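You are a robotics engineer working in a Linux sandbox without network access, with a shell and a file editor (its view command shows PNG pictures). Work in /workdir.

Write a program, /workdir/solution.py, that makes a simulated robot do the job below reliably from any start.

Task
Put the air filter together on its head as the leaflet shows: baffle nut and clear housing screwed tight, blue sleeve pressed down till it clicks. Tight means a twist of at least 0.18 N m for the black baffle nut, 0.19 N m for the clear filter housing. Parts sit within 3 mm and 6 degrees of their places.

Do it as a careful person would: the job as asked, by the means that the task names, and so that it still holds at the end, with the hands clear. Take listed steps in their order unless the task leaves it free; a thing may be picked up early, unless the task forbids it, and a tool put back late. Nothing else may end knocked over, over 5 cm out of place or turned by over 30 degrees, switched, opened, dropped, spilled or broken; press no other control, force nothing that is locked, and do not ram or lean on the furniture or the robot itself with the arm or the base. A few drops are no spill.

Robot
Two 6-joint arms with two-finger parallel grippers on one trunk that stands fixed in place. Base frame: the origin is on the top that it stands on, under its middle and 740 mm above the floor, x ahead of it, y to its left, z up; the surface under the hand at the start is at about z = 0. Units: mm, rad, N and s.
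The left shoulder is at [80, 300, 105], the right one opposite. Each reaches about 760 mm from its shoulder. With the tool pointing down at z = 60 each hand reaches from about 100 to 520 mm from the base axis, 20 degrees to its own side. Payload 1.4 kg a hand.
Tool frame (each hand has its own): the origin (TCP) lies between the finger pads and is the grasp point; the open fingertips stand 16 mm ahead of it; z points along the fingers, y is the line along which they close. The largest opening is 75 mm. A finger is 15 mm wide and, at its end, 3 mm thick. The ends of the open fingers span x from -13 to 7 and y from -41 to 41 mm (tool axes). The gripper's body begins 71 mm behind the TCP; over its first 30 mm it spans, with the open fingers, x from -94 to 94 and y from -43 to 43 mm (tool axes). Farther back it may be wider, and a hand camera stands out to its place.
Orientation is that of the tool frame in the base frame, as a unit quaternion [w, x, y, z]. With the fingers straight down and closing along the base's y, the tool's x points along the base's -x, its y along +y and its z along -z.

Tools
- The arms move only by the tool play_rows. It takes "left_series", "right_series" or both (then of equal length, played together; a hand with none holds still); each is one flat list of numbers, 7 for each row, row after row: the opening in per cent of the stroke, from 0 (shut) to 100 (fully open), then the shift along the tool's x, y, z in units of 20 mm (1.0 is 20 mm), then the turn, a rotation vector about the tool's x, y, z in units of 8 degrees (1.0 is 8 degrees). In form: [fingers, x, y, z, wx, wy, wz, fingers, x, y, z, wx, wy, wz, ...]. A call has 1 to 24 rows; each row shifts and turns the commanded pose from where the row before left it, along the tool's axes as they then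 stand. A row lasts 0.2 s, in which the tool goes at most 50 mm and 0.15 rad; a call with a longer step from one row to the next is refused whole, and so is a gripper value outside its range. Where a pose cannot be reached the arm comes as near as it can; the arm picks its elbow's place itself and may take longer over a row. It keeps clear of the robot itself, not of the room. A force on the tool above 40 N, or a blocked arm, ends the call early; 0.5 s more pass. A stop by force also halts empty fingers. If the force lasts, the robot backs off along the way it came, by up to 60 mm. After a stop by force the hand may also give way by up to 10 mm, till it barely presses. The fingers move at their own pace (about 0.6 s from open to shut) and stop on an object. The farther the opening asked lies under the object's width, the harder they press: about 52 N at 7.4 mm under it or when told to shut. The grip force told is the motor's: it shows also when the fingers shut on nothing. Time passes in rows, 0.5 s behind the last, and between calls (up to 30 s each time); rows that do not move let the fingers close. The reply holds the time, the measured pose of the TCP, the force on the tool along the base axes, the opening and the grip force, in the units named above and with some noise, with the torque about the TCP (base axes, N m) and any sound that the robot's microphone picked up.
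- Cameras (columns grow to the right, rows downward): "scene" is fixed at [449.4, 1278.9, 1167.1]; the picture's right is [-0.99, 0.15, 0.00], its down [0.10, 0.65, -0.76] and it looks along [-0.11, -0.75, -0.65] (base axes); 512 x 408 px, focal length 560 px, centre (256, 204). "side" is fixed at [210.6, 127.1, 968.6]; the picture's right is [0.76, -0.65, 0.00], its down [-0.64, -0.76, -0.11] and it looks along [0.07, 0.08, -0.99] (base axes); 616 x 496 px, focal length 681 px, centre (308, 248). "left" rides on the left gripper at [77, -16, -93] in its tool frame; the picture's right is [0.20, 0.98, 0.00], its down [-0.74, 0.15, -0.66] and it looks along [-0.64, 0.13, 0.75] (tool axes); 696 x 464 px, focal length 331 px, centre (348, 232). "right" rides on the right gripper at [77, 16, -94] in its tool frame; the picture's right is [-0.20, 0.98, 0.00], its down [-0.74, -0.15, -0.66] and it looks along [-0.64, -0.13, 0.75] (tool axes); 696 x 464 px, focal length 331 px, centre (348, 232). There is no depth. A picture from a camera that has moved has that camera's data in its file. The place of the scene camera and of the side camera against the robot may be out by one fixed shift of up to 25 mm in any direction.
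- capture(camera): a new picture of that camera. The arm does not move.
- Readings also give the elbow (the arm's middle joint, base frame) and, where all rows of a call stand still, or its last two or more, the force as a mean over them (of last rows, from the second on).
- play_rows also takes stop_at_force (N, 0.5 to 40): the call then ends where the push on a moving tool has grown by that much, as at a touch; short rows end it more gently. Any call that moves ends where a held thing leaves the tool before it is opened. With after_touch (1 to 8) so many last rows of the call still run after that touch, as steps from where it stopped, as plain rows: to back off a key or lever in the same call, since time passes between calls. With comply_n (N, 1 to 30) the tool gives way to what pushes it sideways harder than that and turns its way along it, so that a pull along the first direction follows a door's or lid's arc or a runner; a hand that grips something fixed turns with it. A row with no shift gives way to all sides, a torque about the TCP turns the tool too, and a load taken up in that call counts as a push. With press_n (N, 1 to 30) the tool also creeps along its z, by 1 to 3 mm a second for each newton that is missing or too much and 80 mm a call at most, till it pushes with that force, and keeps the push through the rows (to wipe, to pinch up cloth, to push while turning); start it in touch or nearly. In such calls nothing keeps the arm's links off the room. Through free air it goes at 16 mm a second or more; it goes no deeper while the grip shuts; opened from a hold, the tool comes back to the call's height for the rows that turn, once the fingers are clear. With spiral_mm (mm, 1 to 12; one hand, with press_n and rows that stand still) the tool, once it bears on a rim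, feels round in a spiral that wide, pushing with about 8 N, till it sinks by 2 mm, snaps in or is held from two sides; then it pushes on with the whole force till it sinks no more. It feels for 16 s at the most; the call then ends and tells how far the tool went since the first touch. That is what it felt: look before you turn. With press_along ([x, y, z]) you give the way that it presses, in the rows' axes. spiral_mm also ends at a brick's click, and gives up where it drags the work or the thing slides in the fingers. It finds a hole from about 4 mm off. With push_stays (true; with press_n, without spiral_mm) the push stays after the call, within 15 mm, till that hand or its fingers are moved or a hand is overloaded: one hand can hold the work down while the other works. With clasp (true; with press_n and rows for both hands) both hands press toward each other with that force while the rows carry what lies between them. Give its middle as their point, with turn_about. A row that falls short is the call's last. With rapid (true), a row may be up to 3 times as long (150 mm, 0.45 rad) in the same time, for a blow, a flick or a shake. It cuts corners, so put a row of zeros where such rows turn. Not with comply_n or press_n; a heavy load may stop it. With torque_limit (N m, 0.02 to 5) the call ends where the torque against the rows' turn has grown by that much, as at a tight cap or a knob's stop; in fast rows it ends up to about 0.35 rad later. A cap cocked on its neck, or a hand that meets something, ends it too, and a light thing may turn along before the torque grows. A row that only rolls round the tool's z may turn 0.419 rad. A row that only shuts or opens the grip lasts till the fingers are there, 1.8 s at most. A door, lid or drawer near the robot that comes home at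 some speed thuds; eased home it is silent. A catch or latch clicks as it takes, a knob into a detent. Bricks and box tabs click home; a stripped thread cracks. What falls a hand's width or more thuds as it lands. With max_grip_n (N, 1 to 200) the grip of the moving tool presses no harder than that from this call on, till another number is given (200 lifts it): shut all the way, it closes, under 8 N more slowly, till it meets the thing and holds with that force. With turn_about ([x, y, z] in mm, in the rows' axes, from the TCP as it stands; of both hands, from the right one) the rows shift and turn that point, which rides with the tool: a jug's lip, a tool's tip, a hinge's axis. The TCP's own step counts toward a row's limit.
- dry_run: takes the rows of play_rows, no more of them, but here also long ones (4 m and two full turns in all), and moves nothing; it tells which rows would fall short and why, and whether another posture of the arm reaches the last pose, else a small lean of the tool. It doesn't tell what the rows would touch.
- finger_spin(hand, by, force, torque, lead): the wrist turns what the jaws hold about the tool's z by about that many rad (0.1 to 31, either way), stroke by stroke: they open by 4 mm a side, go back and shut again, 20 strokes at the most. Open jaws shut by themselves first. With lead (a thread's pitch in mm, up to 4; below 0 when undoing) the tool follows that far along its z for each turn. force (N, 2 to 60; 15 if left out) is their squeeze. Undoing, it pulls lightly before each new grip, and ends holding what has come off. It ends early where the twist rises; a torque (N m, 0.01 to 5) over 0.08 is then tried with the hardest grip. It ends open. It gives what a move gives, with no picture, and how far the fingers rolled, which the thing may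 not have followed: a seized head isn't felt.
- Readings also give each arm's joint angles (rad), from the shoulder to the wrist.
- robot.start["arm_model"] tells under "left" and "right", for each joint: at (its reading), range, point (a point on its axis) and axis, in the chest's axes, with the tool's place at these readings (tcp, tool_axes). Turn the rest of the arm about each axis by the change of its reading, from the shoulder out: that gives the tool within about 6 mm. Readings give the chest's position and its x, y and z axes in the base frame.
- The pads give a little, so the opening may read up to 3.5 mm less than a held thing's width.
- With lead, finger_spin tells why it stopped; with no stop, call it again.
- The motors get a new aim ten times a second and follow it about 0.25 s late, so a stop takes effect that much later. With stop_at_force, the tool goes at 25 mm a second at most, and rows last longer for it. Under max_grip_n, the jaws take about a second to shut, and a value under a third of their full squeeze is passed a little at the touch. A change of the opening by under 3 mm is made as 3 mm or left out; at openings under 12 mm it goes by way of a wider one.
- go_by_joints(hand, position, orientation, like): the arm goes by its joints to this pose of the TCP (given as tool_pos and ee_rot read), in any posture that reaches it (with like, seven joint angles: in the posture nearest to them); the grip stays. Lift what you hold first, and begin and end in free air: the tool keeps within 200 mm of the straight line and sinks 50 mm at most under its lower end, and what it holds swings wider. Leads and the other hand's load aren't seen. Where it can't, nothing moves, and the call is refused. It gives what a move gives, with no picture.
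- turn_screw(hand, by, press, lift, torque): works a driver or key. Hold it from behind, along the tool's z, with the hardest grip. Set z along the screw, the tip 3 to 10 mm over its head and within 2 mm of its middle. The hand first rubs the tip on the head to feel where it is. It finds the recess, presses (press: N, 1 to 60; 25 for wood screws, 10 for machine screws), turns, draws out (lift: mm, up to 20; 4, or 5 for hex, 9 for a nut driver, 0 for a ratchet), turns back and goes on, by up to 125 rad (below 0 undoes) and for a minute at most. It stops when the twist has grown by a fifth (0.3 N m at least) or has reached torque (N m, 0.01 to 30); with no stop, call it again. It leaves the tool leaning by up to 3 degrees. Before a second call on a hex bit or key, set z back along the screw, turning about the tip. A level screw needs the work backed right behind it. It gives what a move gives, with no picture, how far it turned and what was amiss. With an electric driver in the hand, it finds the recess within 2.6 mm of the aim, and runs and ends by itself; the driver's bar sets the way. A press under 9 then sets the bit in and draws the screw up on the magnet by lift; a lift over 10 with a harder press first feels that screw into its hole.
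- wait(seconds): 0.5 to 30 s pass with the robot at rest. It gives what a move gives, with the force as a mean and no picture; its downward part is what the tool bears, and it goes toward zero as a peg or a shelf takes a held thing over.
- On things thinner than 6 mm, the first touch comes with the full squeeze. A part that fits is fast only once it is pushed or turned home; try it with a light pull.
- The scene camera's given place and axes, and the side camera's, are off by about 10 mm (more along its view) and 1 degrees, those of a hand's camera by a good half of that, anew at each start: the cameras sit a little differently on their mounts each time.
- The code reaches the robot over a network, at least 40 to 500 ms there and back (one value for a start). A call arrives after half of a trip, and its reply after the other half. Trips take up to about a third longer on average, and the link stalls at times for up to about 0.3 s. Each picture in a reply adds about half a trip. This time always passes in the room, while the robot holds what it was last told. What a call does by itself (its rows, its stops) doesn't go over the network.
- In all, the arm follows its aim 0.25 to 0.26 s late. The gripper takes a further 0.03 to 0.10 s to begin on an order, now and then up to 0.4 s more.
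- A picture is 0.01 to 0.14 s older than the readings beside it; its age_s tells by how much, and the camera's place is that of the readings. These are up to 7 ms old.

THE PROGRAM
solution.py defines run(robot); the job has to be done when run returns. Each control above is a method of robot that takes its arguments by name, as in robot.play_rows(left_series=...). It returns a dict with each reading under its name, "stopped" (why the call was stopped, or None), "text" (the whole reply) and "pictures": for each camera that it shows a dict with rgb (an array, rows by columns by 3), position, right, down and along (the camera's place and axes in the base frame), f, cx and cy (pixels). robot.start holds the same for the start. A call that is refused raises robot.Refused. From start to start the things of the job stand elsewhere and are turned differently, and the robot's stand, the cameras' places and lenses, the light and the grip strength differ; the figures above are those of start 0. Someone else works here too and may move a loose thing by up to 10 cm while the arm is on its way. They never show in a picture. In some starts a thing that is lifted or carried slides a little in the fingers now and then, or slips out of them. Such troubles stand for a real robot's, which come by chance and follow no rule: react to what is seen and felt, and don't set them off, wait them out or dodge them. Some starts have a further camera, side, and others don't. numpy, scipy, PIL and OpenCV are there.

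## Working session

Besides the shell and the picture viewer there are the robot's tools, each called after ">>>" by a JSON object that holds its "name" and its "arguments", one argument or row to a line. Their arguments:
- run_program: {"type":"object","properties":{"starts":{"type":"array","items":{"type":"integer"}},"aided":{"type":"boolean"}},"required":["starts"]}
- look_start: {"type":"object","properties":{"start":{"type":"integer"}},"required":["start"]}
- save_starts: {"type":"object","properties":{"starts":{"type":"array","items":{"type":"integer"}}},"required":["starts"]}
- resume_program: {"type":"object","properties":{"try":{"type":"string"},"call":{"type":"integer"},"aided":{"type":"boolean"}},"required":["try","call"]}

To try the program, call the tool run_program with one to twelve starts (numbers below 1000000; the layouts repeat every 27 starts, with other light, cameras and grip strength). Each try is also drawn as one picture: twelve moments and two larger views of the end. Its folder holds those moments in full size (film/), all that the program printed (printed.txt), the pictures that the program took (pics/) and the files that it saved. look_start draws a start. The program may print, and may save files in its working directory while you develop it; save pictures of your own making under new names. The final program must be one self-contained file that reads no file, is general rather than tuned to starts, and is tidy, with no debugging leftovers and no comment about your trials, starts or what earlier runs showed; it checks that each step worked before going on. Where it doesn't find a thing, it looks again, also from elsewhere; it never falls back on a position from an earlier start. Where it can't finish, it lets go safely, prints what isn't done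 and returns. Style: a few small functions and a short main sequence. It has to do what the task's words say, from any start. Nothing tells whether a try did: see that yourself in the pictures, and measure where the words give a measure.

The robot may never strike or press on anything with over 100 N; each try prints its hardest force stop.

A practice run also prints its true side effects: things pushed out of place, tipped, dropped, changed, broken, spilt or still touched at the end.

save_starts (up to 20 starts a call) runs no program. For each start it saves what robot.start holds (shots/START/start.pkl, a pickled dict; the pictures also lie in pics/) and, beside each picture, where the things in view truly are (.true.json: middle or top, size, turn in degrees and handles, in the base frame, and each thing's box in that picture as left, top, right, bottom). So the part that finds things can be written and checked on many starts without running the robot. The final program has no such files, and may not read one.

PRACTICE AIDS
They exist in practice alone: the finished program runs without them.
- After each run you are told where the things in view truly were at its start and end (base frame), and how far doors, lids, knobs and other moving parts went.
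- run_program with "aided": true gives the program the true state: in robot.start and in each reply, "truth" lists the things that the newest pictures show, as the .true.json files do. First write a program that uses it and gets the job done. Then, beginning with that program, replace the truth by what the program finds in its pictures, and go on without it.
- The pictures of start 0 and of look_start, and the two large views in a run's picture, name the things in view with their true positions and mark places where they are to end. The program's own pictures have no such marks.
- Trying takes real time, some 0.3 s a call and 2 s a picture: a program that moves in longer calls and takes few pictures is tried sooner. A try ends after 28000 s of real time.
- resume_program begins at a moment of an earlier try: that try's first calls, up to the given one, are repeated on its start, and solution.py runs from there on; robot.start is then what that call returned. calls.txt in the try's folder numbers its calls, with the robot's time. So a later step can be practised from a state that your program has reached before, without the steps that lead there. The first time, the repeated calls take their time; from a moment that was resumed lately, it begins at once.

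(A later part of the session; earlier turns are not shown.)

```bash
cd /workdir; cat src/a_geom.py src/b_vision.py src/c_things.py
```

```text
"""Assemble the air filter: swirl ring, element, baffle nut, housing, guard sleeve.

Lengths are in mm, angles in rad, poses are 4 x 4 matrices. A part's frame has its origin in the middle of the face
that goes down on the head and z along its axis. The fixture's frame stands on the table under the stud.
"""
import copy
import functools
import itertools
from collections import namedtuple

import cv2
import numpy as np
from scipy.spatial.transform import Rotation

DEG = np.pi / 180
X, Y, Z = np.eye(3)


# ---------------------------------------------------------------- geometry

def unit(v):
    return v / np.maximum(np.linalg.norm(v, axis=-1, keepdims=True), 1e-9)


def pose(shift=(0, 0, 0), turn=(0, 0, 0)):
    """The pose with this origin and rotation vector; both may be stacks."""
    shift, turn = np.broadcast_arrays(np.asarray(shift, float), np.asarray(turn, float))
    T = np.zeros(shift.shape[:-1] + (4, 4))
    T[..., :3, :3] = Rotation.from_rotvec(turn.reshape(-1, 3).copy()).as_matrix().reshape(T[..., :3, :3].shape)
    T[..., :3, 3], T[..., 3, 3] = shift, 1
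    return T


def frame(origin, z, x):
    """The pose with this origin and z axis, and its x axis as near to x as can be."""
    z = unit(np.asarray(z, float))
    y = unit(np.cross(z, x))
    T = np.eye(4)
    T[:3] = np.column_stack([np.cross(y, z), y, z, origin])
    return T


def inv(T):
    return np.linalg.inv(T)


def place(T, points):
    return np.asarray(points, float) @ np.swapaxes(T[..., :3, :3], -1, -2) + (T[..., None, :3, 3] if T.ndim > 2 else T[:3, 3])


def turn_of(T):
    return Rotation.from_matrix(T[..., :3, :3]).as_rotvec()


def twist(T):
    return np.concatenate([T[..., :3, 3], turn_of(T)], -1)


def twisted(x):
    return pose(x[..., :3], x[..., 3:])


def spread(shift, turn):
    """The covariance of a pose that may be off by so much."""
    return np.diag(np.r_[np.ones(3) * shift, np.ones(3) * turn] ** 2)


def raised(T, height):
    return pose(np.multiply.outer(height, Z)) @ T


def angle(a, b):
    return float(np.arccos(np.clip(unit(a) @ unit(b), -1, 1)))


def grid(*axes):
    return np.array(list(itertools.product(*axes)), float)


def backed(T, distance):
    return T @ pose(-np.multiply.outer(distance, Z))


# ---------------------------------------------------------------- fitting outlines to pictures
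# An outline is an array (n, 3, 3): for each sample its point, its tangent and a vector that points out of the body.

def segment(a, b, out, step=3.0):
    a, b = np.asarray(a, float), np.asarray(b, float)
    n = max(1, round(np.linalg.norm(b - a) / step))
    points = a + (b - a) * ((np.arange(n) + 0.5) / n)[:, None]
    return np.stack(np.broadcast_arrays(points, unit(b - a), np.asarray(out, float)), 1)


def circle(radius, z, step=2.0, centre=(0, 0)):
    a = np.linspace(0, 2 * np.pi, max(8, round(2 * np.pi * radius / step)), endpoint=False)
    out = np.stack([np.cos(a), np.sin(a), 0 * a], 1)
    return np.stack([out * radius + [*centre, z], np.cross(Z, out), out], 1)


def rectangle(low, high, z, step):
    corners = [(low[0], low[1], z), (high[0], low[1], z), (high[0], high[1], z), (low[0], high[1], z)]
    return np.concatenate([segment(corners[i - 1], corners[i], out, step) for i, out in enumerate((-X, -Y, X, Y))])


def flanks(profile, eye, step=2.0):
    """The silhouette that the eye sees of a body of revolution round z, given as (radius, z) from the bottom up."""
    lines, slopes = [np.zeros((0, 3, 3))], [(r1 - r0) / (z1 - z0) for (r0, z0), (r1, z1) in itertools.pairwise(profile)]
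    for (r0, z0), (r1, z1), slope in zip(profile, profile[1:], slopes):
        cosine = (r0 + slope * (eye[2] - z0)) / max(np.hypot(*eye[:2]), 1e-6)
        for a in np.arctan2(eye[1], eye[0]) + np.array([1, -1]) * np.arccos(cosine) if abs(cosine) < 1 else ():
            out = np.array([np.cos(a), np.sin(a), 0])
            lines.append(segment(r0 * out + z0 * Z, r1 * out + z1 * Z, out - slope * Z, step))
    for corner, pair in zip(profile[1:], itertools.pairwise(slopes)):
        rim = circle(*corner, step)
        below, above = (((eye - rim[:, 0]) * (rim[:, 2] - slope * Z)).sum(1) > 0 for slope in pair)
        lines.append(rim[below != above])
    return np.concatenate(lines)


def hidden(points, eye, boxes=(), cylinders=()):
    """Which points lie behind a box (low corner, high corner) or a cylinder round z (radius, low, high)."""
    ray = eye - points
    ray[np.abs(ray) < 1e-6] = 1e-6
    blocked = np.zeros(len(points), bool)
    least = 0.8 / np.linalg.norm(ray, axis=1)
    for low, high in boxes:
        a, b = (np.add(low, 0.2) - points) / ray, (np.subtract(high, 0.2) - points) / ray
        blocked |= np.minimum(np.maximum(a, b).min(1), 1) > np.maximum(np.minimum(a, b).max(1), least)
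    for radius, low, high in cylinders:
        a, b = (low + 0.2 - points[:, 2]) / ray[:, 2], (high - 0.2 - points[:, 2]) / ray[:, 2]
        flat = (ray[:, :2] ** 2).sum(1)
        middle = -(points[:, :2] * ray[:, :2]).sum(1) / flat
        half = np.sqrt(np.maximum(middle ** 2 - ((points[:, :2] ** 2).sum(1) - (radius - 0.2) ** 2) / flat, 0))
        leave = np.minimum(np.minimum(np.maximum(a, b), middle + half), 1)
        blocked |= leave > np.maximum(np.maximum(np.minimum(a, b), middle - half), least)
    return blocked


WOOD = np.float32([4.6, 0.26, -0.36])
Fit = namedtuple('Fit', 'pose doubt share samples')


class View:
    """A picture, the pose of its camera, and masks of the pixels that are free of the hand or show known things.

    A pixel's tint is its log brightness, its log of red over green and its log of blue over green.
    """

    def __init__(self, picture, camera=None):
        self.rgb = np.ascontiguousarray(picture['rgb'][..., :3], np.float32)
        self.smooth = cv2.GaussianBlur(self.rgb, (0, 0), 0.8)
        self.f, self.centre = picture['f'], np.array([picture['cx'], picture['cy']]) - 0.5
        self.camera = frame(picture['position'], picture['along'], picture['right']) if camera is None else camera
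        self.free = np.ones(self.rgb.shape[:2], np.uint8)
        self.known, self.fields = False, {}

    def project(self, T, points):
        local = place(inv(self.camera) @ T, points)
        return local[..., :2] / np.maximum(local[..., 2:], 1) * self.f + self.centre

    def rays(self, pixels):
        flat = (np.asarray(pixels, float) - self.centre) / self.f
        return unit(np.concatenate([flat, np.ones_like(flat[..., :1])], -1)) @ self.camera[:3, :3].T

    def on_level(self, pixels, height):
        """Where the pixels' rays meet a level plane; far away for rays that never do."""
        rays = self.rays(pixels)
        return self.camera[:3, 3] + rays * (height - self.camera[2, 3]) / np.minimum(rays[..., 2:], -1e-3)

    def eye(self, T):
        return place(inv(T), self.camera[:3, 3])

    def sample(self, image, pixels):
        flat = pixels.reshape(-1, 2).astype(np.float32)
        padded = np.resize(flat, (-(-len(flat) // 256), 256, 2))
        values = cv2.remap(image, padded, None, cv2.INTER_LINEAR if image.dtype == np.float32 else cv2.INTER_NEAREST)
        return values.reshape((-1,) + image.shape[2:])[:len(flat)].reshape(pixels.shape[:-1] + image.shape[2:])

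    def patch(self, T, points, margin=0):
        """A mask of the hull of the points, widened by so many pixels."""
        mask, points = np.zeros_like(self.free), points[place(inv(self.camera) @ T, points)[:, 2] > 5]
        if len(points):
            hull = cv2.convexHull(np.clip(self.project(T, points), -4000, 4000).round().astype(np.int32))
            cv2.polylines(cv2.fillConvexPoly(mask, hull, 1), [hull], True, 1, 2 * margin + 1)
        return mask > 0

    def cover(self, T, points, margin=3):
        self.free[self.patch(T, points, margin)] = 0

    def trace(self, T, outline):
        """The outline's pixels, and their unit normals, pointing out of the body."""
        at, along, out = (self.project(T, outline[:, 0] + 0.1 * v) for v in (0, outline[:, 1], outline[:, 2]))
        normal = unit((along - at)[..., ::-1] * [1, -1])
        return at, normal * np.where((normal * (out - at)).sum(-1, keepdims=True) < 0, -1, 1)

    def field(self, blur):
        """The direction of the edges at each pixel, as the doubled angle's cosine and sine times their clarity."""
        if blur not in self.fields:
            level = np.log(self.smooth + 25)
            gx, gy = (cv2.Sobel(level, cv2.CV_32F, *d, scale=1 / 8) for d in ((1, 0), (0, 1)))
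            xx, xy, yy = (gx * gx).sum(2), (gx * gy).sum(2), (gy * gy).sum(2)
            both = np.dstack([xx - yy, 2 * xy]) / (xx + yy + 0.035 ** 2)[..., None]
            self.fields[blur] = cv2.GaussianBlur(both, (0, 0), blur) if blur else both
        return self.fields[blur]

    def agreement(self, T, outline, blur=0):
        """How well edges run along the outline, from 0 (chance) to 1, for one pose or a stack of them."""
        at, n = self.trace(T, outline)
        field, seen = self.sample(self.field(blur), at), self.sample(self.free, at)
        along = field[..., 0] * (n[..., 0] ** 2 - n[..., 1] ** 2) + field[..., 1] * 2 * n[..., 0] * n[..., 1]
        return (along * seen).sum(-1) / np.maximum(seen.sum(-1), 0.35 * len(outline))

    def nearest_edges(self, at, normal, reach, polarity=None):
        """For each pixel: the offset along its normal to the likeliest edge, and a weight for it."""
        steps = np.arange(-reach - 1.5, reach + 1.6, 0.5)
        line = at[:, None] + steps[:, None] * normal[:, None]
        side = normal[:, None, ::-1] * [1, -1]
        profile = sum(self.sample(self.smooth, line + k * side) for k in (-1, 0, 1)) / 3
        slope = (profile[:, 2:] - profile[:, :-2]) / (profile.mean((1, 2), keepdims=True) + 25)
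        strength = np.linalg.norm(slope, axis=2) if polarity is None else np.maximum(slope @ polarity, 0)
        before, peak, after = strength[:, :-2], strength[:, 1:-1], strength[:, 2:]
        offsets = steps[2:-2]
        merit = (peak >= before) * (peak >= after) * np.sqrt(peak) * np.exp(-0.7 * (offsets / reach) ** 2)
        pick = np.arange(len(at)), merit.argmax(1)
        fine = 0.25 * (after - before)[pick] / np.maximum((2 * peak - before - after)[pick], 1e-6)
        clear = self.sample(self.free, line).min(1) * (merit[pick] > 0)
        return offsets[pick[1]] + np.clip(fine, -0.5, 0.5), clear * peak[pick] ** 2 / (peak[pick] ** 2 + 0.05 ** 2)

    def fit(self, T, outline_of, prior, doubt, reaches=(6, 4, 3, 2, 2), polarity=None):
        """Draw the pose T onto the picture's edges; outline_of(eye) gives the outline.

        doubt is the covariance of the prior pose, as shift and turn in its own axes. Returns the pose, its
        covariance, the share of the visible outline that lies on edges and the number of its samples.
        """
        x, stiff = twist(inv(prior) @ T), inv(doubt)
        nudges = np.vstack([np.zeros(6), np.diag([1e-2] * 3 + [1e-4] * 3)])
        for reach in reaches:
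            poses = prior @ twisted(x + nudges)
            outline = outline_of(self.eye(poses[0]))
            at, normal = self.trace(poses[0], outline)
            miss, weight = self.nearest_edges(at, normal, reach, polarity)
            slopes = ((self.project(poses[1:], outline[:, 0]) - at) * normal).sum(-1).T / nudges.sum(0)
            step = np.zeros(6)
            for scale in (reach, reach / 2, reach / 4, reach / 4):
                w = weight / (1 + ((miss - slopes @ step) / scale) ** 2) ** 2 / (0.5 + reach / 4) ** 2
                firmness = slopes.T * w @ slopes + stiff
                step = np.linalg.solve(firmness, slopes.T * w @ miss - stiff @ x)
            x += step
        seen = max(self.sample(self.free, at).sum(), 0.35 * len(outline), 1)
        return Fit(prior @ twisted(x), inv(firmness), (weight * (np.abs(miss - slopes @ step) < 0.9)).sum() / seen, seen)

    def contrast(self):
        """Each pixel's tint less that of the table's wood nearby."""
        level = np.log(self.smooth + 8)
        tint = np.dstack([level.mean(2), level[..., 0] - level[..., 1], level[..., 2] - level[..., 1]])
        brown = (np.abs(tint[..., 1:] - WOOD[1:]) < (0.14, 0.18)).all(2)
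        tint -= np.median(tint[brown], 0) if brown.any() else WOOD
        wood = (np.abs(tint) < (0.7, 0.09, 0.14)).all(2).astype(np.float32)[..., None]
        shade = cv2.blur(cv2.blur(np.dstack([tint * wood, wood]), (35, 35)), (35, 35))
        return tint - shade[..., :3] / (shade[..., 3:] + 0.05)

    def likeness(self, colour):
        """How near each pixel comes to a colour, given as a contrast and its spread."""
        near = np.exp(-0.5 * (((self.contrast - colour[0]) / colour[1]) ** 2).sum(2))
        like_wood = np.exp(-0.5 * ((self.contrast[..., 1:] / np.float32([0.06, 0.09])) ** 2).sum(2))
        return np.where(self.known, 0, near * (1 - like_wood) * self.free)


# ---------------------------------------------------------------- the things of the job

WORKPLACE = np.array([330., 100, 0])


class Part:
    """A body of revolution. solids are cylinders (radius, low, high); sides are its profiles and rims its round
    edges, both as (radius, z). heights tells where on its axis it is gripped, and how high its lower face stands
    when it is clear of the stack, about to touch its guide, caught by that guide, and seated."""

    def __init__(self, name, heights, colour, solids, sides, rims, rests):
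        self.name, self.colour = name, np.float32(colour)
        self.hold, self.entry, self.touch, self.caught, self.seat = heights
        self.boxes, self.solids, self.sides, self.rims = [], solids, sides, rims
        self.last_seen = WORKPLACE
        self.radius, self.height = solids[0][0], solids[-1][2]
        self.hull = np.concatenate([circle(r, z, r / 2.5)[:, 0] for r, *ends in solids for z in ends])
        ways = {'upright': np.eye(4), 'lying': frame((-self.height / 2, 0, self.radius), X, -Z),
                'flipped': frame(self.height * Z, -Z, X)}
        self.rests = [ways[rest] for rest in rests.split()]

    def outline(self, eye):
        step = self.radius / 9
        lines = np.concatenate([circle(r, z, step) for r, z in self.rims] + [flanks(p, eye, step) for p in self.sides])
        return lines[~hidden(lines[:, 0], eye, cylinders=self.solids)]

    def balls(self, T):
        """Small balls that fill the part's shape at this pose."""
        rims = [circle(r - 4, z, 12)[:, 0] for r, low, high in self.solids if r > 4 for z in np.linspace(low + 4, high - 4, 2 + high // 30)]
        return balls(place(T, np.concatenate(rims)), 4)


RING = Part('swirl ring', (3, 124, 109, 98, 66), [(0.82, -0.24, 0.3), (0.35, 0.09, 0.13)], [(16.5, 0, 10)],
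            [], [(12.15, 10), (6.3, 10)], 'upright')
ELEMENT = Part('filter element', (20, 124, 109, 98, 76), [(0.35, 0.03, -0.34), (0.55, 0.12, 0.2)], [(13, 0, 32)],
               [[(13, 0), (13, 32)]], [(13, 0.3), (13, 31.7), (6.3, 31.8), (6.3, 0.2)], 'upright lying')
NUT = Part('baffle nut', (2.5, 125, 116.5, 116, 108), [(-0.28, -0.23, 0.3), (0.4, 0.08, 0.1)], [(15.7, 0, 9), (14, 9, 12)],
           [[(15.7, 0), (15.7, 9)]], [(15.7, 0), (15.7, 9), (14, 12), (3.2, 12), (3.2, 0)], 'upright lying flipped')
HOUSING = Part('filter housing', (55, 131, 64, 82, 56), [(0.6, -0.31, 0.32), (0.6, 0.09, 0.11)],
               [(23.4, 0, 77), (12, 77, 86), (5.5, 86, 93), (3.1, 93, 100)],
               [[(23.4, 0), (23.4, 77), (19.5, 81.5), (13, 86), (6, 88)], [(6.3, 88), (6.3, 93.4)], [(3.1, 93.4), (3.1, 100)]],
               [(23.5, 0), (20.3, 0), (23.5, 8.8), (3.1, 100)], 'lying upright')
SLEEVE = Part('guard sleeve', (50, 166, 80, 66, 56), [(-0.15, -0.5, 0.7), (0.9, 0.2, 0.22)], [(27.3, 0, 62)],
              [[(27.3, 0), (27.3, 62)]], [(27.3, 0), (27.3, 62), (23.9, 62), (23.9, 0)], 'upright lying')
PARTS = RING, ELEMENT, NUT, HOUSING, SLEEVE
STUD_TOP, COLLAR, TIGHT = 114, 8.8, 0.3


class Fixture:
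    """The filter head in its plywood cradle, with the parts that are mounted on it so far."""
    name, radius, rests = 'filter head', 55, [np.eye(4)]
    colour = np.float32([(0.72, -0.2, 0.08), (0.35, 0.07, 0.13)])
    boxes = [((-70, -50, 0), (70, 50, 18)), ((-27, -27, 0), (27, 27, 56)), ((-32, 28, 0), (32, 46, 40.5)),
             ((-32, -46, 0), (32, -28, 40.5)), ((-52, -8, 28), (52, 8, 44))]
    hull = np.concatenate([grid(*zip(*box)) for box in boxes])
    edges = np.concatenate(
        [rectangle((-70, -50), (70, 50), 18, 4), rectangle((-26.8, -26.8), (26.8, 26.8), 56, 3), circle(19.4, 66.2, 3),
         rectangle((-32, 28), (32, 46), 40.5, 5), rectangle((-32, -46), (32, -28), 40.5, 5)]
        + [circle(3.5, 18, 2.5, centre) for centre in grid((-58, 58), (-38, 38))])

    def __init__(self):
        self.mounted = ()

    @property
    def solids(self):
        own = [(19.5, 56, 66), (5.85, 66, 107), (3, 107, STUD_TOP)]
        return own + [(r, low + part.seat, high + part.seat) for part in self.mounted for r, low, high in part.solids]

    def outline(self, eye):
        lines = np.concatenate([self.edges, flanks([(5.85, 66), (5.85, 104)], eye, 2)])
        return lines[~hidden(lines[:, 0], eye, self.boxes, self.solids)]


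FIXTURE = Fixture()


def on_head(part, is_there):
    FIXTURE.mounted = PARTS[:PARTS.index(part) + bool(is_there)]


# ---------------------------------------------------------------- the left gripper as its own camera sees it

# In tool axes, with y from the finger's pad.
MOUNT = frame((77.5, -16.2, -93.25), (-0.643, 0.133, 0.754), (0.2025, 0.979, 0))
FINGER_EDGES = {
    -1: np.array([(-51.7, 2.4, -36.5), (-17.3, 0, 1.7), (-4.3, 0, 15.8), (6.8, 0, 15.8), (6.1, 2.9, 15.8),
                  (6.6, 7.5, -11.5), (6.6, 25.1, -53.4), (6.4, 25.3, -58.9)]),
    1: np.array([(-50.0, 2.2, -34.3), (-16.9, 0, 2.2), (-4.5, 0, 15.8), (6.8, 0, 15.8), (6.5, 2.7, 15.1),
                 (6.6, 7.3, -11.1), (6.5, 22.9, -47.9), (5.8, 23.7, -62.6)])}
CARRIAGE = grid((-90, 8), (-64, 64), (-100, -60))


def finger_corners(opening):
    return [(edge + opening / 2 * Y) * [1, side, 1] for side, edge in FINGER_EDGES.items()]


def finger_outline(opening):
    lines = []
    for corners in finger_corners(opening):
        outward = np.sign(corners[-1, 1]) * Y
        outs = (-X - outward, Z - X - outward, Z - outward, X + Z, X + Z + outward, X + Z + outward, X + outward)
        lines += [segment(a, b, out) for a, b, out in zip(corners, corners[1:], outs)]
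    return np.concatenate(lines)


def fit_mount(picture, opening):
    """The hand camera's pose in the tool frame, from where it sees the fingers, and the fit's quality."""
    view, outline = View(picture, MOUNT), finger_outline(opening)
    shifts = pose(grid(*[np.arange(-18, 19, 3)] * 3))
    at, normal = view.trace(shifts, outline)
    level = np.log(view.smooth.mean(2) + 10)
    seen = view.sample(view.free, at + 5 * normal) * view.sample(view.free, at - 5 * normal)
    contrast = np.clip(view.sample(level, at + 5 * normal) - view.sample(level, at - 5 * normal), -0.5, 0.5)
    best = shifts[np.argmax((contrast * seen).sum(1) / np.maximum(seen.sum(1), 60))]
    fit = view.fit(best, lambda eye: outline, np.eye(4), spread(8, 0.5 * DEG), (10, 8, 6, 4, 3, 2, 2), unit(np.ones(3)))
    return inv(fit.pose) @ view.camera, fit.share


def hand_view(picture, tool, mount, opening):
    """The view of a hand camera, with the fingers and their carriage masked."""
    view = View(picture, tool @ mount)
    for corners in finger_corners(opening):
        root = corners[-1] * [1, 1, 0] - 62 * Z
        view.cover(tool, np.vstack([corners[:6], corners[5] * [1, 1, 0] - 20 * Z]))
        view.cover(tool, np.vstack([corners[[0, 5, 6, 7]], root, corners[0] - [25, 0, 25]]))
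    view.cover(tool, CARRIAGE)
    return view
```

```bash
cd /workdir; cat src/d_find.py src/e_kin.py src/f_route.py src/g_belief.py
```

```text
# ---------------------------------------------------------------- finding things on the table

Sighting = namedtuple('Sighting', 'score pose rest view')


def on_table(spots):
    """Poses from rows of x, y and turn about the vertical."""
    spots = np.asarray(spots, float)
    return pose(spots * [1, 1, 0], spots[..., 2:] * Z)


def is_round(thing, rest):
    return thing is not FIXTURE and rest[2, 2] != 0


def rest_of(part, T):
    return min(part.rests, key=lambda rest: abs(rest[2, 2] - T[2, 2]))


def colour_peaks(view, likeness, thing, height, middle, reach):
    """The places within reach of the middle that show a patch of the thing's colour and size."""
    steps = np.arange(-reach - 3 * thing.radius, reach + 3 * thing.radius, 3)
    places = grid(middle[0] + steps, middle[1] + steps, [height])
    chart = view.sample(likeness, view.project(np.eye(4), places)).reshape(len(steps), -1)
    size = thing.radius / 3
    chart = cv2.GaussianBlur(chart, (0, 0), 0.7 * size) - cv2.GaussianBlur(chart, (0, 0), 1.6 * size)
    peaks = np.flatnonzero((chart == cv2.dilate(chart, np.ones((2 * round(size) + 1,) * 2))) & (chart > 0.015))
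    peaks = peaks[np.linalg.norm(places[peaks, :2] - middle[:2], axis=1) < reach]
    return places[peaks[np.argsort(-chart.flat[peaks])][:4]]


def colour_match(view, likeness, thing, T):
    """How well the thing's colour fills its outline at this pose, and stops there."""
    at, normal = view.trace(T, thing.outline(view.eye(T)))
    seen, wall = view.sample(view.free, at) > 0, 5 * view.f / np.linalg.norm(view.eye(T))
    around = view.patch(T, thing.hull, 8) & ~view.patch(T, thing.hull, 3) & (view.free > 0)
    if seen.mean() < 0.5 or not around.any():
        return 0
    inner = np.maximum(*(view.sample(likeness, (at - depth * normal)[seen]) for depth in (1.5, wall if thing is HOUSING else 1.5)))
    return np.percentile(inner, 70) * (1 - likeness[around].mean()) ** 2


def belied(view, T):
    """Whether the housing's brass drain would be in view at this pose, at a place that is not yellow at all."""
    drain = np.outer(np.arange(89, 98, 2), Z) + 3 * unit(view.eye(T) * [1, 1, 0])
    at = view.project(T, drain[~hidden(drain, view.eye(T), cylinders=HOUSING.solids[:2])])
    blue = view.sample(view.contrast, at)[view.sample(view.free, at) > 0, 2] if len(at) else ()
    return len(blue) > 2 and min(blue) > 0.1


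def best_fit(view, thing, rest, spot, turns):
    """The best fit of a thing that rests near the spot, turned about the vertical by about one of the turns."""
    step = max(thing.radius, 18) / 7
    across = np.arange(-5, 6) * step
    along = np.arange(-11, 12) * step if thing is HOUSING and not is_round(thing, rest) else across
    poses = on_table(grid(spot[:1], spot[1:2], turns))[:, None] @ on_table(grid(along, across, [0])) @ rest
    blur = int(np.clip(0.5 * step * view.f / np.linalg.norm(spot - view.camera[:3, 3]), 1, 4))
    merit = np.ravel([view.agreement(P, thing.outline(view.eye(P[len(P) // 2]))[::3], blur) for P in poses])
    poses, fits = poses.reshape(-1, 4, 4), []
    for _ in range(min(len(turns), 3)):
        T = poses[merit.argmax()]
        merit[np.linalg.norm(place(poses, thing.hull[:1])[:, 0] - place(T, thing.hull[0]), axis=1) < 2.5 * step] = -1
        fits.append(view.fit(T, thing.outline, T, spread(12, 4 * DEG), (4 * blur, 3 * blur, 2 * blur, 3, 2, 2)))
    if thing is HOUSING:
        ways = [np.eye(4)] + [frame(77 * Z, -Z, X)] * (len(turns) > 3)
        others = [backed(fit.pose @ way, shift) for fit in fits for way in ways for shift in (-COLLAR, 0, COLLAR)]
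        fits += [view.fit(T, thing.outline, T, spread(6, 4 * DEG), (5, 3, 2, 2)) for T in others]
        fits = [fit._replace(share=fit.share / 2) if belied(view, fit.pose) else fit for fit in fits]
    return max(fits, key=lambda fit: (fit.share - 0.3) * fit.samples)


def find(view, thing, rest, reach=520, middle=WORKPLACE):
    """The best sighting of a thing that rests on the table in the given way."""
    likeness, best = view.likeness(thing.colour), Sighting(0, None, rest, view)
    turns = np.arange(0, 1 if is_round(thing, rest) else 360 if thing is HOUSING else 180, 7.5) * DEG
    for peak in colour_peaks(view, likeness, thing, place(rest, thing.hull)[:, 2].mean(), middle, reach):
        fit = best_fit(view, thing, rest, peak, turns)
        score = fit.share * np.sqrt(colour_match(view, likeness, thing, fit.pose))
        if score > best.score:
            best = Sighting(score, fit.pose, rest, view)
    return best


def confirm(view, part, T):
    """A sighting of the part by its outline alone, close to where it is thought to rest."""
    rest = rest_of(part, T)
    spot = T @ inv(rest)
    turns = np.arctan2(spot[1, 0], spot[0, 0]) + np.array([0] if is_round(part, rest) else [-0.1, 0, 0.1])
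    fit = best_fit(view, part, rest, spot[:3, 3], turns)
    return Sighting(fit.share, fit.pose, rest, view)


def right_way_round(view, T):
    """A sighting of the nut that rests at about T, or there end for end: its bore tells, whose place the chamfer shifts."""
    sightings = []
    for way in (T, T @ NUT.rests[-1]):
        tries = pose(grid(*[np.arange(-6, 6.1, 0.5)] * 2, [0])) @ way
        best = tries[view.agreement(tries, NUT.outline(view.eye(way))).argmax()]
        fit = view.fit(best, NUT.outline, best, spread(1, 0.3 * DEG if T[2, 2] else 3 * DEG), (3, 2, 2))
        bore = circle(2.9, NUT.height * (view.eye(way)[2] > 0), 0.5)
        sightings.append(Sighting(fit.share + view.agreement(fit.pose, bore), fit.pose, rest_of(NUT, way), view))
        note('  side', way[:3, 2], '%.2f %.2f' % (fit.share, sightings[-1].score)); sketch(view, NUT, best, fit)  #DEV
    return max(sightings, key=lambda s: s.score)


LEAFLET_COLOUR = np.float32([(0.78, -0.21, 0.26), (0.35, 0.08, 0.09)])
LEAFLET_FACE = frame((0, -96.5, 0), (0, -265, 134), X)
LEAFLET_EDGES = rectangle((-210, 0), (210, 297), 0, 25)


def find_leaflet(views):
    """The pose on the table at which the leaflet's pale face best fits all the views, and how well."""
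    views = [(view, view.likeness(LEAFLET_COLOUR)) for view in views]
    spots = grid(np.arange(150, 800, 35), np.arange(-450, 600, 35), np.arange(0, 360, 10) * DEG)
    for gap, step in ((28, 12), (12, 4), (5, 0)):
        faces, merit = on_table(spots) @ LEAFLET_FACE, np.zeros(len(spots))
        edges = LEAFLET_EDGES[::2 if gap > 20 else 1]
        for view, likeness in views:
            inner, outer = (view.project(faces, edges[:, 0] + way * gap * edges[:, 2]) for way in (-1, 1))
            contrast = (view.sample(likeness, inner) - view.sample(likeness, outer) - 0.1)
            seen = view.sample(view.free, inner) * view.sample(view.free, outer)
            merit += (contrast * seen).mean(1) * (place(inv(faces), view.camera[None, :3, 3])[:, 0, 2] > 0)
        best = spots[np.argsort(-merit)[:4]]
        spots = (best[:, None] + grid(*[range(-2, 3)] * 3) * [step, step, step / 4 * DEG]).reshape(-1, 3)
    return on_table(best[0]), merit.max()


# ---------------------------------------------------------------- kinematics and collision model
# A posture is the six joint angles of either arm; all functions take stacks of them.

BASES = {'left': np.array([60., 300, 105]), 'right': np.array([60., -300, 105])}
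LIMITS = np.array([(-2.58, -1.535, 0.035, -1.535, 0.035, -2.059), (2.58, 2.059, 3.054, 1.535, 3.106, 2.059)])
SHOULDER, UPPER_ARM, FOREARM, WRIST, KINK, TOOL = 20, 264, 252.3, 74, 0.2402, np.array([44, 0, 166.2])
DOWN = np.diag([-1., 1, -1, 1])


def hinge(shift, axis, turn):
    """Poses shifted so far and turned about the coordinate axis 0, 1 or 2."""
    T = np.tile(pose(shift), np.shape(turn) + (1, 1))
    i, j = (axis + 1) % 3, (axis + 2) % 3
    T[..., i, i] = T[..., j, j] = np.cos(turn)
    T[..., j, i], T[..., i, j] = np.sin(turn), -np.sin(turn)
    return T


def links(hand, q):
    """The poses of the upper arm, the forearm, the wrist, the hand before its roll and the tool."""
    q = np.moveaxis(q, -1, 0)
    upper = hinge(BASES[hand], 2, -q[0]) @ hinge(SHOULDER * X, 1, q[1])
    fore = upper @ hinge(UPPER_ARM * Z, 1, q[2] - KINK)
    wrist = fore @ hinge(FOREARM * Z, 1, q[3] + KINK)
    neck = wrist @ hinge(WRIST * Z, 0, np.pi / 2 - q[4])
    return upper, fore, wrist, neck, neck @ hinge(0 * Z, 2, -q[5]) @ pose(TOOL)


def tool_at(hand, q):
    return links(hand, q)[-1]


def posture_for(hand, T):
    """The posture for a tool pose; out of reach, the elbow is stretched beyond its limit."""
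    w = T[..., :3, 3] - T[..., :3, :3] @ TOOL - BASES[hand]
    swing = -np.arctan2(w[..., 1], w[..., 0])
    M = hinge(0 * Z, 2, swing) @ T
    pitch = np.arctan2(M[..., 0, 2], M[..., 2, 2]) % (2 * np.pi)
    out, up = np.hypot(w[..., 0], w[..., 1]) - SHOULDER - WRIST * np.sin(pitch), w[..., 2] - WRIST * np.cos(pitch)
    far = np.hypot(out, up)
    lift = np.arctan2(out, up) - np.arccos(np.clip((UPPER_ARM ** 2 + far ** 2 - FOREARM ** 2) / (2 * UPPER_ARM * far), -1, 1))
    bend = np.arccos(np.clip((far ** 2 - UPPER_ARM ** 2 - FOREARM ** 2) / (2 * UPPER_ARM * FOREARM), -1, 1)) + KINK
    return np.stack([swing, lift, bend, pitch - lift - bend, np.arccos(np.clip(-M[..., 1, 2], -1, 1)),
                     -np.arctan2(M[..., 1, 0], M[..., 1, 1])], -1)


def slack(q):
    """How far the posture is from a joint's limit or a stretched elbow."""
    return np.minimum(np.minimum(q - LIMITS[0], LIMITS[1] - q).min(-1), (q[..., 2] - KINK - 0.15) / 3)


def balls(points, radius):
    return np.column_stack([points, np.full(len(points), radius)])


FINGER_BALLS = np.array([(-3, 1.5, 14, 2), (5, 1.5, 14, 2), (-14, 2, 2, 2), (4, 3, 0, 3), (-8, 4, -12, 4), (-26, 4, -12, 3),
                         (2, 7, -22, 5), (-38, 6, -26, 4), (-18, 8, -30, 7), (-1, 11, -38, 8), (-50, 9, -42, 7),
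                         (-25, 13, -50, 11), (-4, 14, -55, 11), (-50, 14, -58, 11), (-74, 12, -60, 10)])
HAND_BALLS = np.vstack([balls(grid((-79, -55, -31, -7), (-29, 0, 29), [-86]), 17), balls(grid([-44], [0], (-120, -155)), 34),
                        [(10, -8, -125, 14), (35, -12, -120, 12), (60, -15, -114, 12), (88, -18, -106, 22)]])
LINK_BALLS = [balls(grid([0], [0], np.linspace(90, UPPER_ARM, 5)), 40), balls(grid([0], [0], np.linspace(0, FOREARM, 7)), 36),
              balls(grid([0], [0], [0, WRIST / 2]), 40), balls([(0, 0, 0), (-58, 0, 0)], 38)]


def tool_balls(hand, opening):
    fingers = FINGER_BALLS + [0, opening / 2, 0, 0]
    return np.vstack([fingers, fingers * [1, -1, 1, 1], HAND_BALLS * [1, np.sign(BASES[hand][1]), 1, 1]])


def gap(points, body):
    """The signed distance of points from a body's boxes and its cylinders round z."""
    radial, gaps = np.hypot(points[..., 0], points[..., 1]), []
    sides = [[np.abs(points[..., k] - (low[k] + high[k]) / 2) - (high[k] - low[k]) / 2 for k in range(3)] for low, high in body.boxes]
    sides += [[radial - r, np.abs(points[..., 2] - (low + high) / 2) - (high - low) / 2] for r, low, high in body.solids]
    for side in sides:
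        gaps.append(np.sqrt(sum(np.maximum(s, 0) ** 2 for s in side)) + np.minimum(np.maximum.reduce(side), 0))
    return np.minimum.reduce(gaps)


def pieces(body):
    """The corners of each of a body's boxes and the rims of each of its cylinders."""
    return [grid(*zip(*box)) for box in body.boxes] + [np.vstack([circle(r, z, 10)[:, 0] for z in ends]) for r, *ends in body.solids]


Body = namedtuple('Body', 'boxes solids')
LEAFLET = Body((((-214, -4, -10), (214, 301, 4)),), ())
MAST = [(Body([], [(52, 0, 50), (42, 50, 105)]), np.eye(4)), (Body([], [(25, 0, 800)]), frame(90 * Z, (-1, 0, 3), X))]
ARM_FOOT, ARM_LINK = Body([((-40, -104, -105), (40, 104, -101))], [(50, -105, 45)]), Body([], [(38, 0, UPPER_ARM)])
ARM_HAND = Body((((-96, -64, -100), (10, 64, 16)), ((-140, -45, -270), (-5, 45, -100)), ((-5, -36, -135), (105, 36, -88))), ())


def clearance(hand, q, carried, bodies):
    """The least room between the arm, with these balls on its tool, and the bodies or its own upper arm."""
    frames, sets = links(hand, q), LINK_BALLS + [carried]
    points = np.concatenate([place(T, s[:, :3]) for T, s in zip(frames, sets)], -2)
    radii = np.concatenate(sets)[:, 3]
    own = np.minimum(gap(place(inv(frames[0]) @ frames[-1], carried[:, :3]), ARM_LINK),
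                     gap(points[..., -len(carried):, :] - BASES[hand], ARM_FOOT)) - carried[:, 3]
    return np.minimum.reduce([(gap(place(inv(T), points), body) - radii).min(-1) for body, T in bodies] + [own.min(-1)])


# ---------------------------------------------------------------- routes

HIGH = np.array([0, -0.05, 1.29, 1.48, np.pi / 2, 0])
ABOVE_PARTS = (Body([((-2000, -2000, -500), (2000, 2000, 45))], []), np.eye(4))
TABLE = (Body([((-2000, -2000, -500), (2000, 2000, 0))], []), np.eye(4))
RANDOM = np.random.default_rng(0)
SHARES = np.linspace(0.1, 1, 10)


def through(corners, steps):
    """Postures along straight legs in joint space; corners is (..., number of corners, 6)."""
    share = np.linspace(0, 1, steps + 1)[1:, None]
    legs = corners[..., :-1, None, :] * (1 - share) + corners[..., 1:, None, :] * share
    return legs.reshape(corners.shape[:-2] + (-1, 6))


def route(hand, start, goal, carried, bodies, room=30):
    """The corners of a short way that keeps this much room, or near its ends as much as they leave; and its shortfall."""
    ends = np.array([start, goal])
    places = tool_at(hand, ends)[:, :3, 3]

    def shortfall(corners, steps):
        q = through(corners, steps)
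        away = np.linalg.norm(tool_at(hand, q)[..., None, :3, 3] - places, axis=-1)
        misses = []
        for group in (bodies, [ABOVE_PARTS]):
            need = np.minimum((clearance(hand, ends, carried, group) - 3 + 0.2 * away).min(-1), room)
            misses.append((need - clearance(hand, q, carried, group)).max(-1))
        return np.maximum(np.maximum(*misses), 0)

    best = ends, shortfall(ends, 40)
    for wide in np.linspace(0.15, 1.3, 10):
        if best[1] == 0:
            break
        along = np.sort(RANDOM.uniform(-0.2, 1.2, (24, 2, 1)).clip(0, 1), 1)
        vias = start + along * (goal - start)
        vias[..., 1:4] += (HIGH - vias)[..., 1:4] * RANDOM.uniform(0.3, 1, (24, 2, 1)) * min(wide, 1)
        vias = np.clip(vias + RANDOM.normal(0, 0.25 * wide, vias.shape), *(LIMITS + [[0.1], [-0.1]]))
        vias[..., 2] = np.maximum(vias[..., 2], KINK + 0.4)
        ways = np.concatenate([np.tile(start, (24, 1, 1)), vias, np.tile(goal, (24, 1, 1))], 1)
        way = ways[np.argmin(20 * shortfall(ways, 10) + np.abs(np.diff(ways, axis=1)).sum((1, 2)))]
        best = min(best, (way, shortfall(way, 25)), key=lambda found: found[1])
    return best


# ---------------------------------------------------------------- what an arm believes

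OFFSET, SAG, PLAY, MOUNTING, HEAD, TARGET, HELD = (slice(*ends) for ends in itertools.pairwise((0, 6, 10, 16, 22, 25, 28, 34)))
PLAY_DOUBT = np.diag(np.array([0.1, 0.15, 0.2, 0.35, 0.3, 0.2]) * DEG) ** 2


class Belief:
    """A Kalman filter for the errors of an arm's joints and camera mount and for the poses of what it works on:
    the fixture, the part to be picked (target) and the part in the fingers (held)."""

    def __init__(self, hand):
        self.hand, self.x, self.P = hand, np.zeros(HELD.stop), np.zeros((HELD.stop,) * 2)
        self.mount, self.rest, self.grasp = MOUNT, np.eye(4), np.eye(4)
        self.reset(OFFSET, np.array([0, -0.5, 1.3, -0.5, 0, 0]) * DEG, np.diag(np.array([0.05, 0.6, 1, 2, 2, 2]) * DEG) ** 2)
        self.reset(SAG, np.array([1.5, 0, 10, 8]) * DEG, np.diag(np.array([1, 1, 5, 5]) * DEG) ** 2)
        self.reset(PLAY, 0, PLAY_DOUBT)
        self.reset(MOUNTING, 0, spread(0.8, 0.25 * DEG))

    def reset(self, slot, value, doubt):
        self.P[slot], self.P[:, slot] = 0, 0
        self.x[slot], self.P[slot, slot] = value, doubt

    def put(self, slot, T, turn=0.2):
        """Begin anew with a thing that rests on the table at about this pose."""
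        self.reset(slot, [*T[:2, 3], np.arctan2(T[1, 0], T[0, 0])], np.diag([40, 40, turn]) ** 2)

    def moved(self, change):
        """The joints' play is forgotten as they turn."""
        keep = np.exp(-np.abs(change).max() / 0.15)
        self.x[PLAY] *= keep
        self.P[PLAY] *= keep
        self.P[:, PLAY] *= keep
        self.P[PLAY, PLAY] += (1 - keep ** 2) * PLAY_DOUBT

    def error(self, x, q):
        """True posture less read posture; each joint sags by the lever, in metres, of the hand's weight."""
        upper, fore, wrist, neck, tool = links(self.hand, q)
        weight = tool[..., :3, :] @ (-30, 0, -120, 1)
        levers = [np.cross(way * T[..., :3, k], T[..., :3, 3] - weight)[..., 2] / 1000
                  for T, k, way in ((upper, 1, 1), (fore, 1, 1), (wrist, 1, 1), (neck, 0, -1))]
        return x[..., OFFSET] + x[..., PLAY] + (x[..., SAG] * np.stack(levers, -1)) @ np.eye(6)[1:5]

    def tool(self, x, q):
        return tool_at(self.hand, q + self.error(x, q))

    def camera(self, x, q):
        return self.tool(x, q) @ self.mount @ twisted(x[..., MOUNTING])

    def thing(self, slot, x, q):
        if slot == HELD:
            return self.tool(x, q) @ self.grasp @ twisted(x[..., HELD])
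        return on_table(x[..., slot]) @ (self.rest if slot == TARGET else np.eye(4))

    def measure(self, view, thing, slot, guess=None, least=0.4):
        """Fit the thing to a hand camera's view. If the fit is good enough, learn from it and tell its share."""
        xs = self.x + 1e-5 * np.eye(len(self.x) + 1, len(self.x), -1)
        seen = inv(self.camera(xs, view.read)) @ self.thing(slot, xs, view.read)
        H = twist(inv(seen[0]) @ seen[1:]).T / 1e-5
        doubt = H @ self.P @ H.T + spread(0.25, 0.15 * DEG)
        prior = view.camera @ seen[0]
        if guess is None:
            tries = prior @ twisted(RANDOM.multivariate_normal(np.zeros(6), 2 * doubt, 800))
            guesses = [prior, tries[np.argmax(view.agreement(tries, thing.outline(view.eye(prior))[::2], 1))]]
        else:
            guesses = [guess]
        fit = max((view.fit(T, thing.outline, prior, doubt, (4, 3, 2, 2)) for T in guesses), key=lambda f: f.share)
        change = twist(inv(prior) @ fit.pose)
        note('  measure', thing.name, 'share %.2f' % fit.share, change / [1, 1, 1, DEG, DEG, DEG], 'chi %.0f' % (change @ inv(doubt) @ change))  #DEV
        sketch(view, thing, prior, fit)  #DEV
        if fit.share < least:
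            return 0
        gain = self.P @ H.T @ inv(doubt)
        self.x += gain @ change
        self.P -= gain @ (doubt - fit.doubt) @ gain.T
        self.P = (self.P + self.P.T) / 2
        return fit.share
```

```bash
cd /workdir; cat src/h_arm.py src/i_plan.py
```

```text
# ---------------------------------------------------------------- driving an arm

class Trouble(Exception):
    """A step did not work."""


class Arm:
    """One arm, moved in true poses. places maps each thing on the table to its pose; both arms share it."""

    def __init__(self, robot, hand, places):
        self.robot, self.hand, self.places, self.belief = robot, hand, places, Belief(hand)
        self.reading, self.aperture, self.load, self.other = robot.start, 75, None, None
        self.sounds, self.setbacks = '', 0

    @property
    def read(self):
        w, *xyz = self.reading[self.hand + '_ee_rot']
        return posture_for(self.hand, pose(self.reading[self.hand + '_tool_pos'], Rotation.from_quat([*xyz, w]).as_rotvec()))

    @property
    def posture(self):
        return self.read + self.belief.error(self.belief.x, self.read)

    @property
    def tool(self):
        return tool_at(self.hand, self.posture)

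    @property
    def opening(self):
        return self.reading[self.hand + '_opening']

    def as_read(self, postures):
        return postures - self.belief.error(self.belief.x, postures)

    def slack(self, postures):
        return slack(postures - self.belief.x[OFFSET])

    def where(self, slot):
        return self.belief.thing(slot, self.belief.x, self.read)

    def bodies(self, without=None):
        """All that the arm must keep clear of."""
        upper, fore, _, _, tool = links(self.other.hand, self.other.posture)
        arm = [(ARM_FOOT, pose(BASES[self.other.hand])), (ARM_LINK, upper), (ARM_LINK, fore), (ARM_HAND, tool)]
        return MAST + arm + [(thing, T) for thing, T in self.places.items() if thing is not without]

    def carried(self):
        own = tool_balls(self.hand, self.opening)
        return own if self.load is None else np.vstack([own, self.load.balls(inv(self.tool) @ self.where(HELD))])

    def play(self, steps, **options):
        """Play steps of the tool (shift and turn in its own axes); returns why it stopped early, if it did."""
        rows = np.column_stack([np.full(len(steps), self.aperture / 0.75), np.divide(steps, [20] * 3 + [8 * DEG] * 3)])
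        for first in range(0, len(rows), 24):
            before, options[self.hand + '_series'] = self.read, rows[first:first + 24].ravel().tolist()
            self.reading = self.robot.play_rows(**options)
            self.belief.moved(self.read - before)
            trace(self, 'play_rows', options)  #DEV
            stopped = self.reading['stopped']
            self.sounds += str(self.reading.get('heard', ''))
            if self.load and (self.opening < 2 * self.load.radius - 8 or 'left the tool' in (stopped or '')):
                self.load.last_seen, self.load = self.tool[:3, 3], None
                raise Trouble('it slipped out of the fingers')
            if "robot's body" in self.reading['text']:
                raise Trouble('the trunk is in the way')
            if stopped:
                return stopped

    def follow(self, postures, pace=35, **options):
        """Go through these true postures, at so many mm a row."""
        q = np.vstack([self.read, self.as_read(postures)])
        q = np.vstack([q[0], through(q, -(-60 // len(postures)))])
        T = tool_at(self.hand, q)
        steps = twist(inv(T[:-1]) @ T[1:])
        effort = np.maximum(np.linalg.norm(steps[:, :3], axis=1), 300 * np.linalg.norm(steps[:, 3:], axis=1)) / pace
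        rows = np.r_[0, np.cumsum(effort + 1e-9)]
        marks = np.linspace(0, rows[-1], int(rows[-1]) + 2)
        T = tool_at(self.hand, np.column_stack([np.interp(marks, rows, joint) for joint in q.T]))
        return self.play(twist(inv(T[:-1]) @ T[1:]), **options)

    def slide(self, goal, pace=15):
        """Go straight to a true pose of the tool."""
        start = self.tool
        if self.follow(posture_for(self.hand, start @ twisted(SHARES[:, None] * twist(inv(start) @ goal))), pace):
            raise Trouble('the hand met something')

    def settle(self, goal, within=1.0):
        """Go straight to a true pose, and make up for what the soft joints leave."""
        for _ in range(3):
            if np.linalg.norm(twist(inv(self.tool) @ goal) * [1, 1, 1, 60, 60, 60]) > within:
                self.slide(goal)

    def travel(self, goal):
        """Go to a true posture by a free way."""
        corners, shortfall = route(self.hand, self.posture, goal, self.carried(), self.bodies())
        note('travel', self.hand, goal, len(corners), 'short %.0f' % shortfall)  #DEV
        if shortfall > 22:
            raise Trouble('there is no free way')
        if self.follow(corners[1:]):
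            raise Trouble('the arm was stopped on its way')

    def way_out(self, posture):
        """The freest short way from a posture: back along the fingers, upward, or up from the shoulder."""
        tool = tool_at(self.hand, posture)
        lines = posture_for(self.hand, np.array([backed(tool, 80 * SHARES), raised(tool, 80 * SHARES)]))
        ways = np.vstack([lines, [posture - np.outer(0.25 * SHARES, np.eye(6)[1])]])
        room = clearance(self.hand, ways, self.carried(), self.bodies() + [TABLE])
        merit = np.minimum(room, 20).mean(1) + room.min(1) + 300 * np.minimum(self.slack(ways).min(1), 0)
        note('way out', merit, room.min(1))  #DEV
        return ways[merit.argmax()]

    def withdraw(self):
        self.follow(self.way_out(self.posture), 20)

    def pressing(self, force):
        """The options of a call that presses straight down, or with a force below zero pulls straight up."""
        lower = tool_at(self.hand, self.as_read(posture_for(self.hand, raised(self.tool, -20 * np.sign(force)))))
        return {'press_n': abs(force), 'press_along': unit((inv(tool_at(self.hand, self.read)) @ lower)[:3, 3]).tolist()}

    def press(self, force, rows, **options):
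        return self.play(np.zeros((rows, 6)), **self.pressing(force), **options)

    def grip(self, aperture, force=60):
        self.aperture, self.load = aperture, None
        self.play(np.zeros((1, 6)), max_grip_n=force)

    def picture(self):
        _CALLS[0] += 1  #DEV
        return spy(self, self.robot.capture(camera=self.hand))['pictures'][self.hand]  #DEV
        return self.robot.capture(camera=self.hand)['pictures'][self.hand]

    def look(self):
        view = hand_view(self.picture(), self.tool, self.belief.mount, self.opening)
        view.read = self.read
        return self.corrected(view)

    def corrected(self, view):
        """The view, with its camera where the arm now believes it to have been."""
        view.camera = self.belief.camera(self.belief.x, view.read)
        return view


# ---------------------------------------------------------------- choosing grasps
# The fingers close across a part's axis. A grasp has a spin about that axis, and a tilt of the fingers against it.

TILTS = np.array([0, 7, 15, 22, 30, 37, 45, 55, 65, 77, 90, 103, 115, 125, 135]) * DEG
TILTS = np.r_[TILTS, -TILTS[1:]]
SPINS = np.arange(0, 360, 12) * DEG
HOVER, DRAG, FIRST_TURN = 85, 90, 1.0
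Move = namedtuple('Move', 'merit tilt spin spot')


def spun(T, spin):
    return T @ pose(turn=np.multiply.outer(spin, Z))


def grasp_of(part, tilt):
    """The tool's pose in the part's frame; a flat part is held by the very tips of the fingers."""
    tilt = np.asarray(tilt, float)[..., None]
    if part.height < 20:
        hold, pad = np.where(np.cos(tilt) < 0, part.height - part.hold, part.hold), (1 + 5 * np.sin(tilt) * np.sign(np.cos(tilt))) * X + 16 * Z
    else:
        hold, pad = part.hold, 8 * Z - X
    return pose(hold * Z, -tilt * Y) @ DOWN @ pose(-pad)


def gape(part):
    return min(2 * part.radius + 18, 75)


def merits(arm, part, ways, shut=False):
    """How good each of these ways (rows of tool poses) is for the hand; -inf where it cannot be gone."""
    q, own = posture_for(arm.hand, ways), tool_balls(arm.hand, 0 if shut else gape(part))
    ease = arm.slack(q).min(-1)
    heights = ways[..., 2, :3] @ own[:, :3].T + ways[..., 2, 3:] - own[:, 3]
    above = (heights + np.where(own[:, 2] > -20, 20, 0)).min((-1, -2))
    merit, fit = np.full(ease.shape, -np.inf), (ease > 0.04) & (heights.min((-1, -2)) > 0.3) & (above > 3)
    if fit.any():
        room = np.minimum(clearance(arm.hand, q[fit], own, arm.bodies(part)).min(-1), above[fit])
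        cost = 12 / np.clip(room, 1, 20) + 0.1 / np.minimum(ease[fit], 0.25) + 0.1 * np.abs(q[fit][:, 0, 5])
        merit[fit] = np.where(room > 3, -cost - 4 * np.abs(ways[fit][:, 0, 2, 1]), -np.inf)
    return merit


def tools_at(T, grasps):
    """The tool's poses for a part at T, by grasp and by spin."""
    return spun(T, SPINS) @ grasps[:, None]


def reach_merits(arm, part, T, grasps):
    """By grasp and spin: how good it is to come along the fingers to a part at T, and to see it meanwhile."""
    tools = tools_at(T, grasps)
    line = place(tools, 16 * Z + np.outer(SHARES[:6], arm.belief.mount[:3, 3] - 16 * Z))
    view = np.minimum.reduce([gap(place(inv(B), line), body).min(-1) for body, B in arm.bodies(part)])
    return merits(arm, part, backed(tools[:, :, None], np.array([0, 30, HOVER]))) - np.clip(10 - view, 0, 15) / 4


def head_merits(arm, part, grasps):
    """By grasp and spin: how good it is to lower the part onto the head, and to start its thread if it has one."""
    stops = [(part.entry + 3, 0), ((part.entry + part.seat) / 2, 0), (part.seat, 0)]
    stops += [(part.seat, -FIRST_TURN / 2), (part.seat, -FIRST_TURN)] * (part is NUT)
    return merits(arm, part, np.stack([tools_at(spun(raised(arm.places[FIXTURE], z), turn), grasps) for z, turn in stops], 2))


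def best_move(arm, take, put, spot=None):
    """The best tilt for taking and putting; after setbacks, chance has a growing say."""
    take = take - arm.setbacks / 4 * np.add.outer(*(RANDOM.exponential(size=n) for n in take.shape))
    total = take.max(1) + put.max(1) - 0.6 * np.abs(TILTS)
    k = total.argmax()
    return Move(total[k], TILTS[k], SPINS[take[k].argmax()], spot)


def free_spots(arm, part):
    """Poses, in random order, at which the part could rest well within the arm's reach and clear of other things."""
    swing, out = RANDOM.uniform(-1.3, 0.7, 300), RANDOM.uniform(230, 480, 300)
    points = BASES[arm.hand] * [1, 1, 0] + np.column_stack([out * np.cos(swing), out * np.sin(swing), 0 * out])
    room = np.minimum.reduce([gap(place(inv(T), points + 30 * Z), body) for body, T in arm.bodies(part)])
    spots = on_table(points + np.outer(RANDOM.uniform(0, 2 * np.pi, 300), Z))[room > 35 + max(part.radius, part.height / 2)]
    return [spot @ part.rests[k % len(part.rests)] for k, spot in enumerate(spots)]


def plan_move(arm, part):
    """How to take the part to the head, or else to a spot from where that can be done."""
    grasps = grasp_of(part, TILTS)
    take, head = reach_merits(arm, part, arm.places[part], grasps), head_merits(arm, part, grasps)
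    best = best_move(arm, take, head)
    for tried, spot in enumerate(free_spots(arm, part)[:120] if take.max() > -np.inf else ()):
        if best.merit > -9 - tried / 10:
            break
        there = reach_merits(arm, part, spot, grasps)
        first = best_move(arm, take, there, spot)
        best = max(best, first._replace(merit=first.merit + best_move(arm, there, head).merit), key=lambda move: move.merit)
    return best


def plan_drag(arm, part):
    """A pose of the shut fingers behind the part, and the shift by which they rake it to a nearer or freer place."""
    T, fingers = arm.places[part], tool_balls(arm.hand, 0)
    hull, ways = place(T, part.hull) * [1, 1, 0], spun(np.eye(4), SPINS)
    middle = hull.mean(0) + 6 * Z
    lanes = place(pose(middle) @ ways, DRAG * np.outer(np.r_[0, SHARES], Y))
    room = np.minimum.reduce([gap(place(inv(B), lanes), body) for body, B in arm.bodies(part)]) - part.radius
    far = np.linalg.norm((lanes[:, -1] - BASES[arm.hand])[:, :2], axis=1)
    gain = np.minimum(room[:, -1], 60) - np.maximum(far - 450, 0) + RANDOM.normal(0, 2 * arm.setbacks, len(far))
    hooks = pose(turn=RANDOM.uniform((-1, -0.7, 0), (0.5, 0.7, 0), (600, 3))) @ spun(DOWN, RANDOM.choice(4, 600) * np.pi / 2)
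    for k in [k for k in np.argsort(-gain) if room[k].min() >= min(5, room[k, 0])]:
        shift = DRAG * ways[k, :3, 1]
        behind = middle + shift / DRAG * (((hull - middle) @ shift).min() / DRAG - 12)
        tools = pose([40 * Z, 0 * Z, shift / 2, shift]) @ backed(pose(behind) @ ways[k] @ hooks, 16)[:, None]
        apart = (gap(place(inv(T) @ tools[:, :2], fingers[:, :3]), part) - fingers[:, 3]).min((1, 2)) > 1
        merit = np.where(apart, merits(arm, part, tools, shut=True), -np.inf)
        if merit.max() > -np.inf:
            return tools[merit.argmax(), 1], shift
    raise Trouble('it cannot be reached')


def plan_stroke(arm, part, T):
    """The tilt, first spin and length of the longest clockwise stroke on a part at T."""
    tilts = TILTS[np.abs(TILTS) < 50 * DEG]
    free = merits(arm, part, tools_at(T, grasp_of(part, tilts))[:, :, None]) > -6
    steps = np.cumprod([np.roll(free, k, 1) for k in range(len(SPINS))], 0).sum(0) - 1
    row, first = np.unravel_index(np.argmax(steps - 3 * np.abs(tilts)[:, None]), steps.shape)
    return tilts[row], SPINS[first], steps[row, first] * SPINS[1]
```

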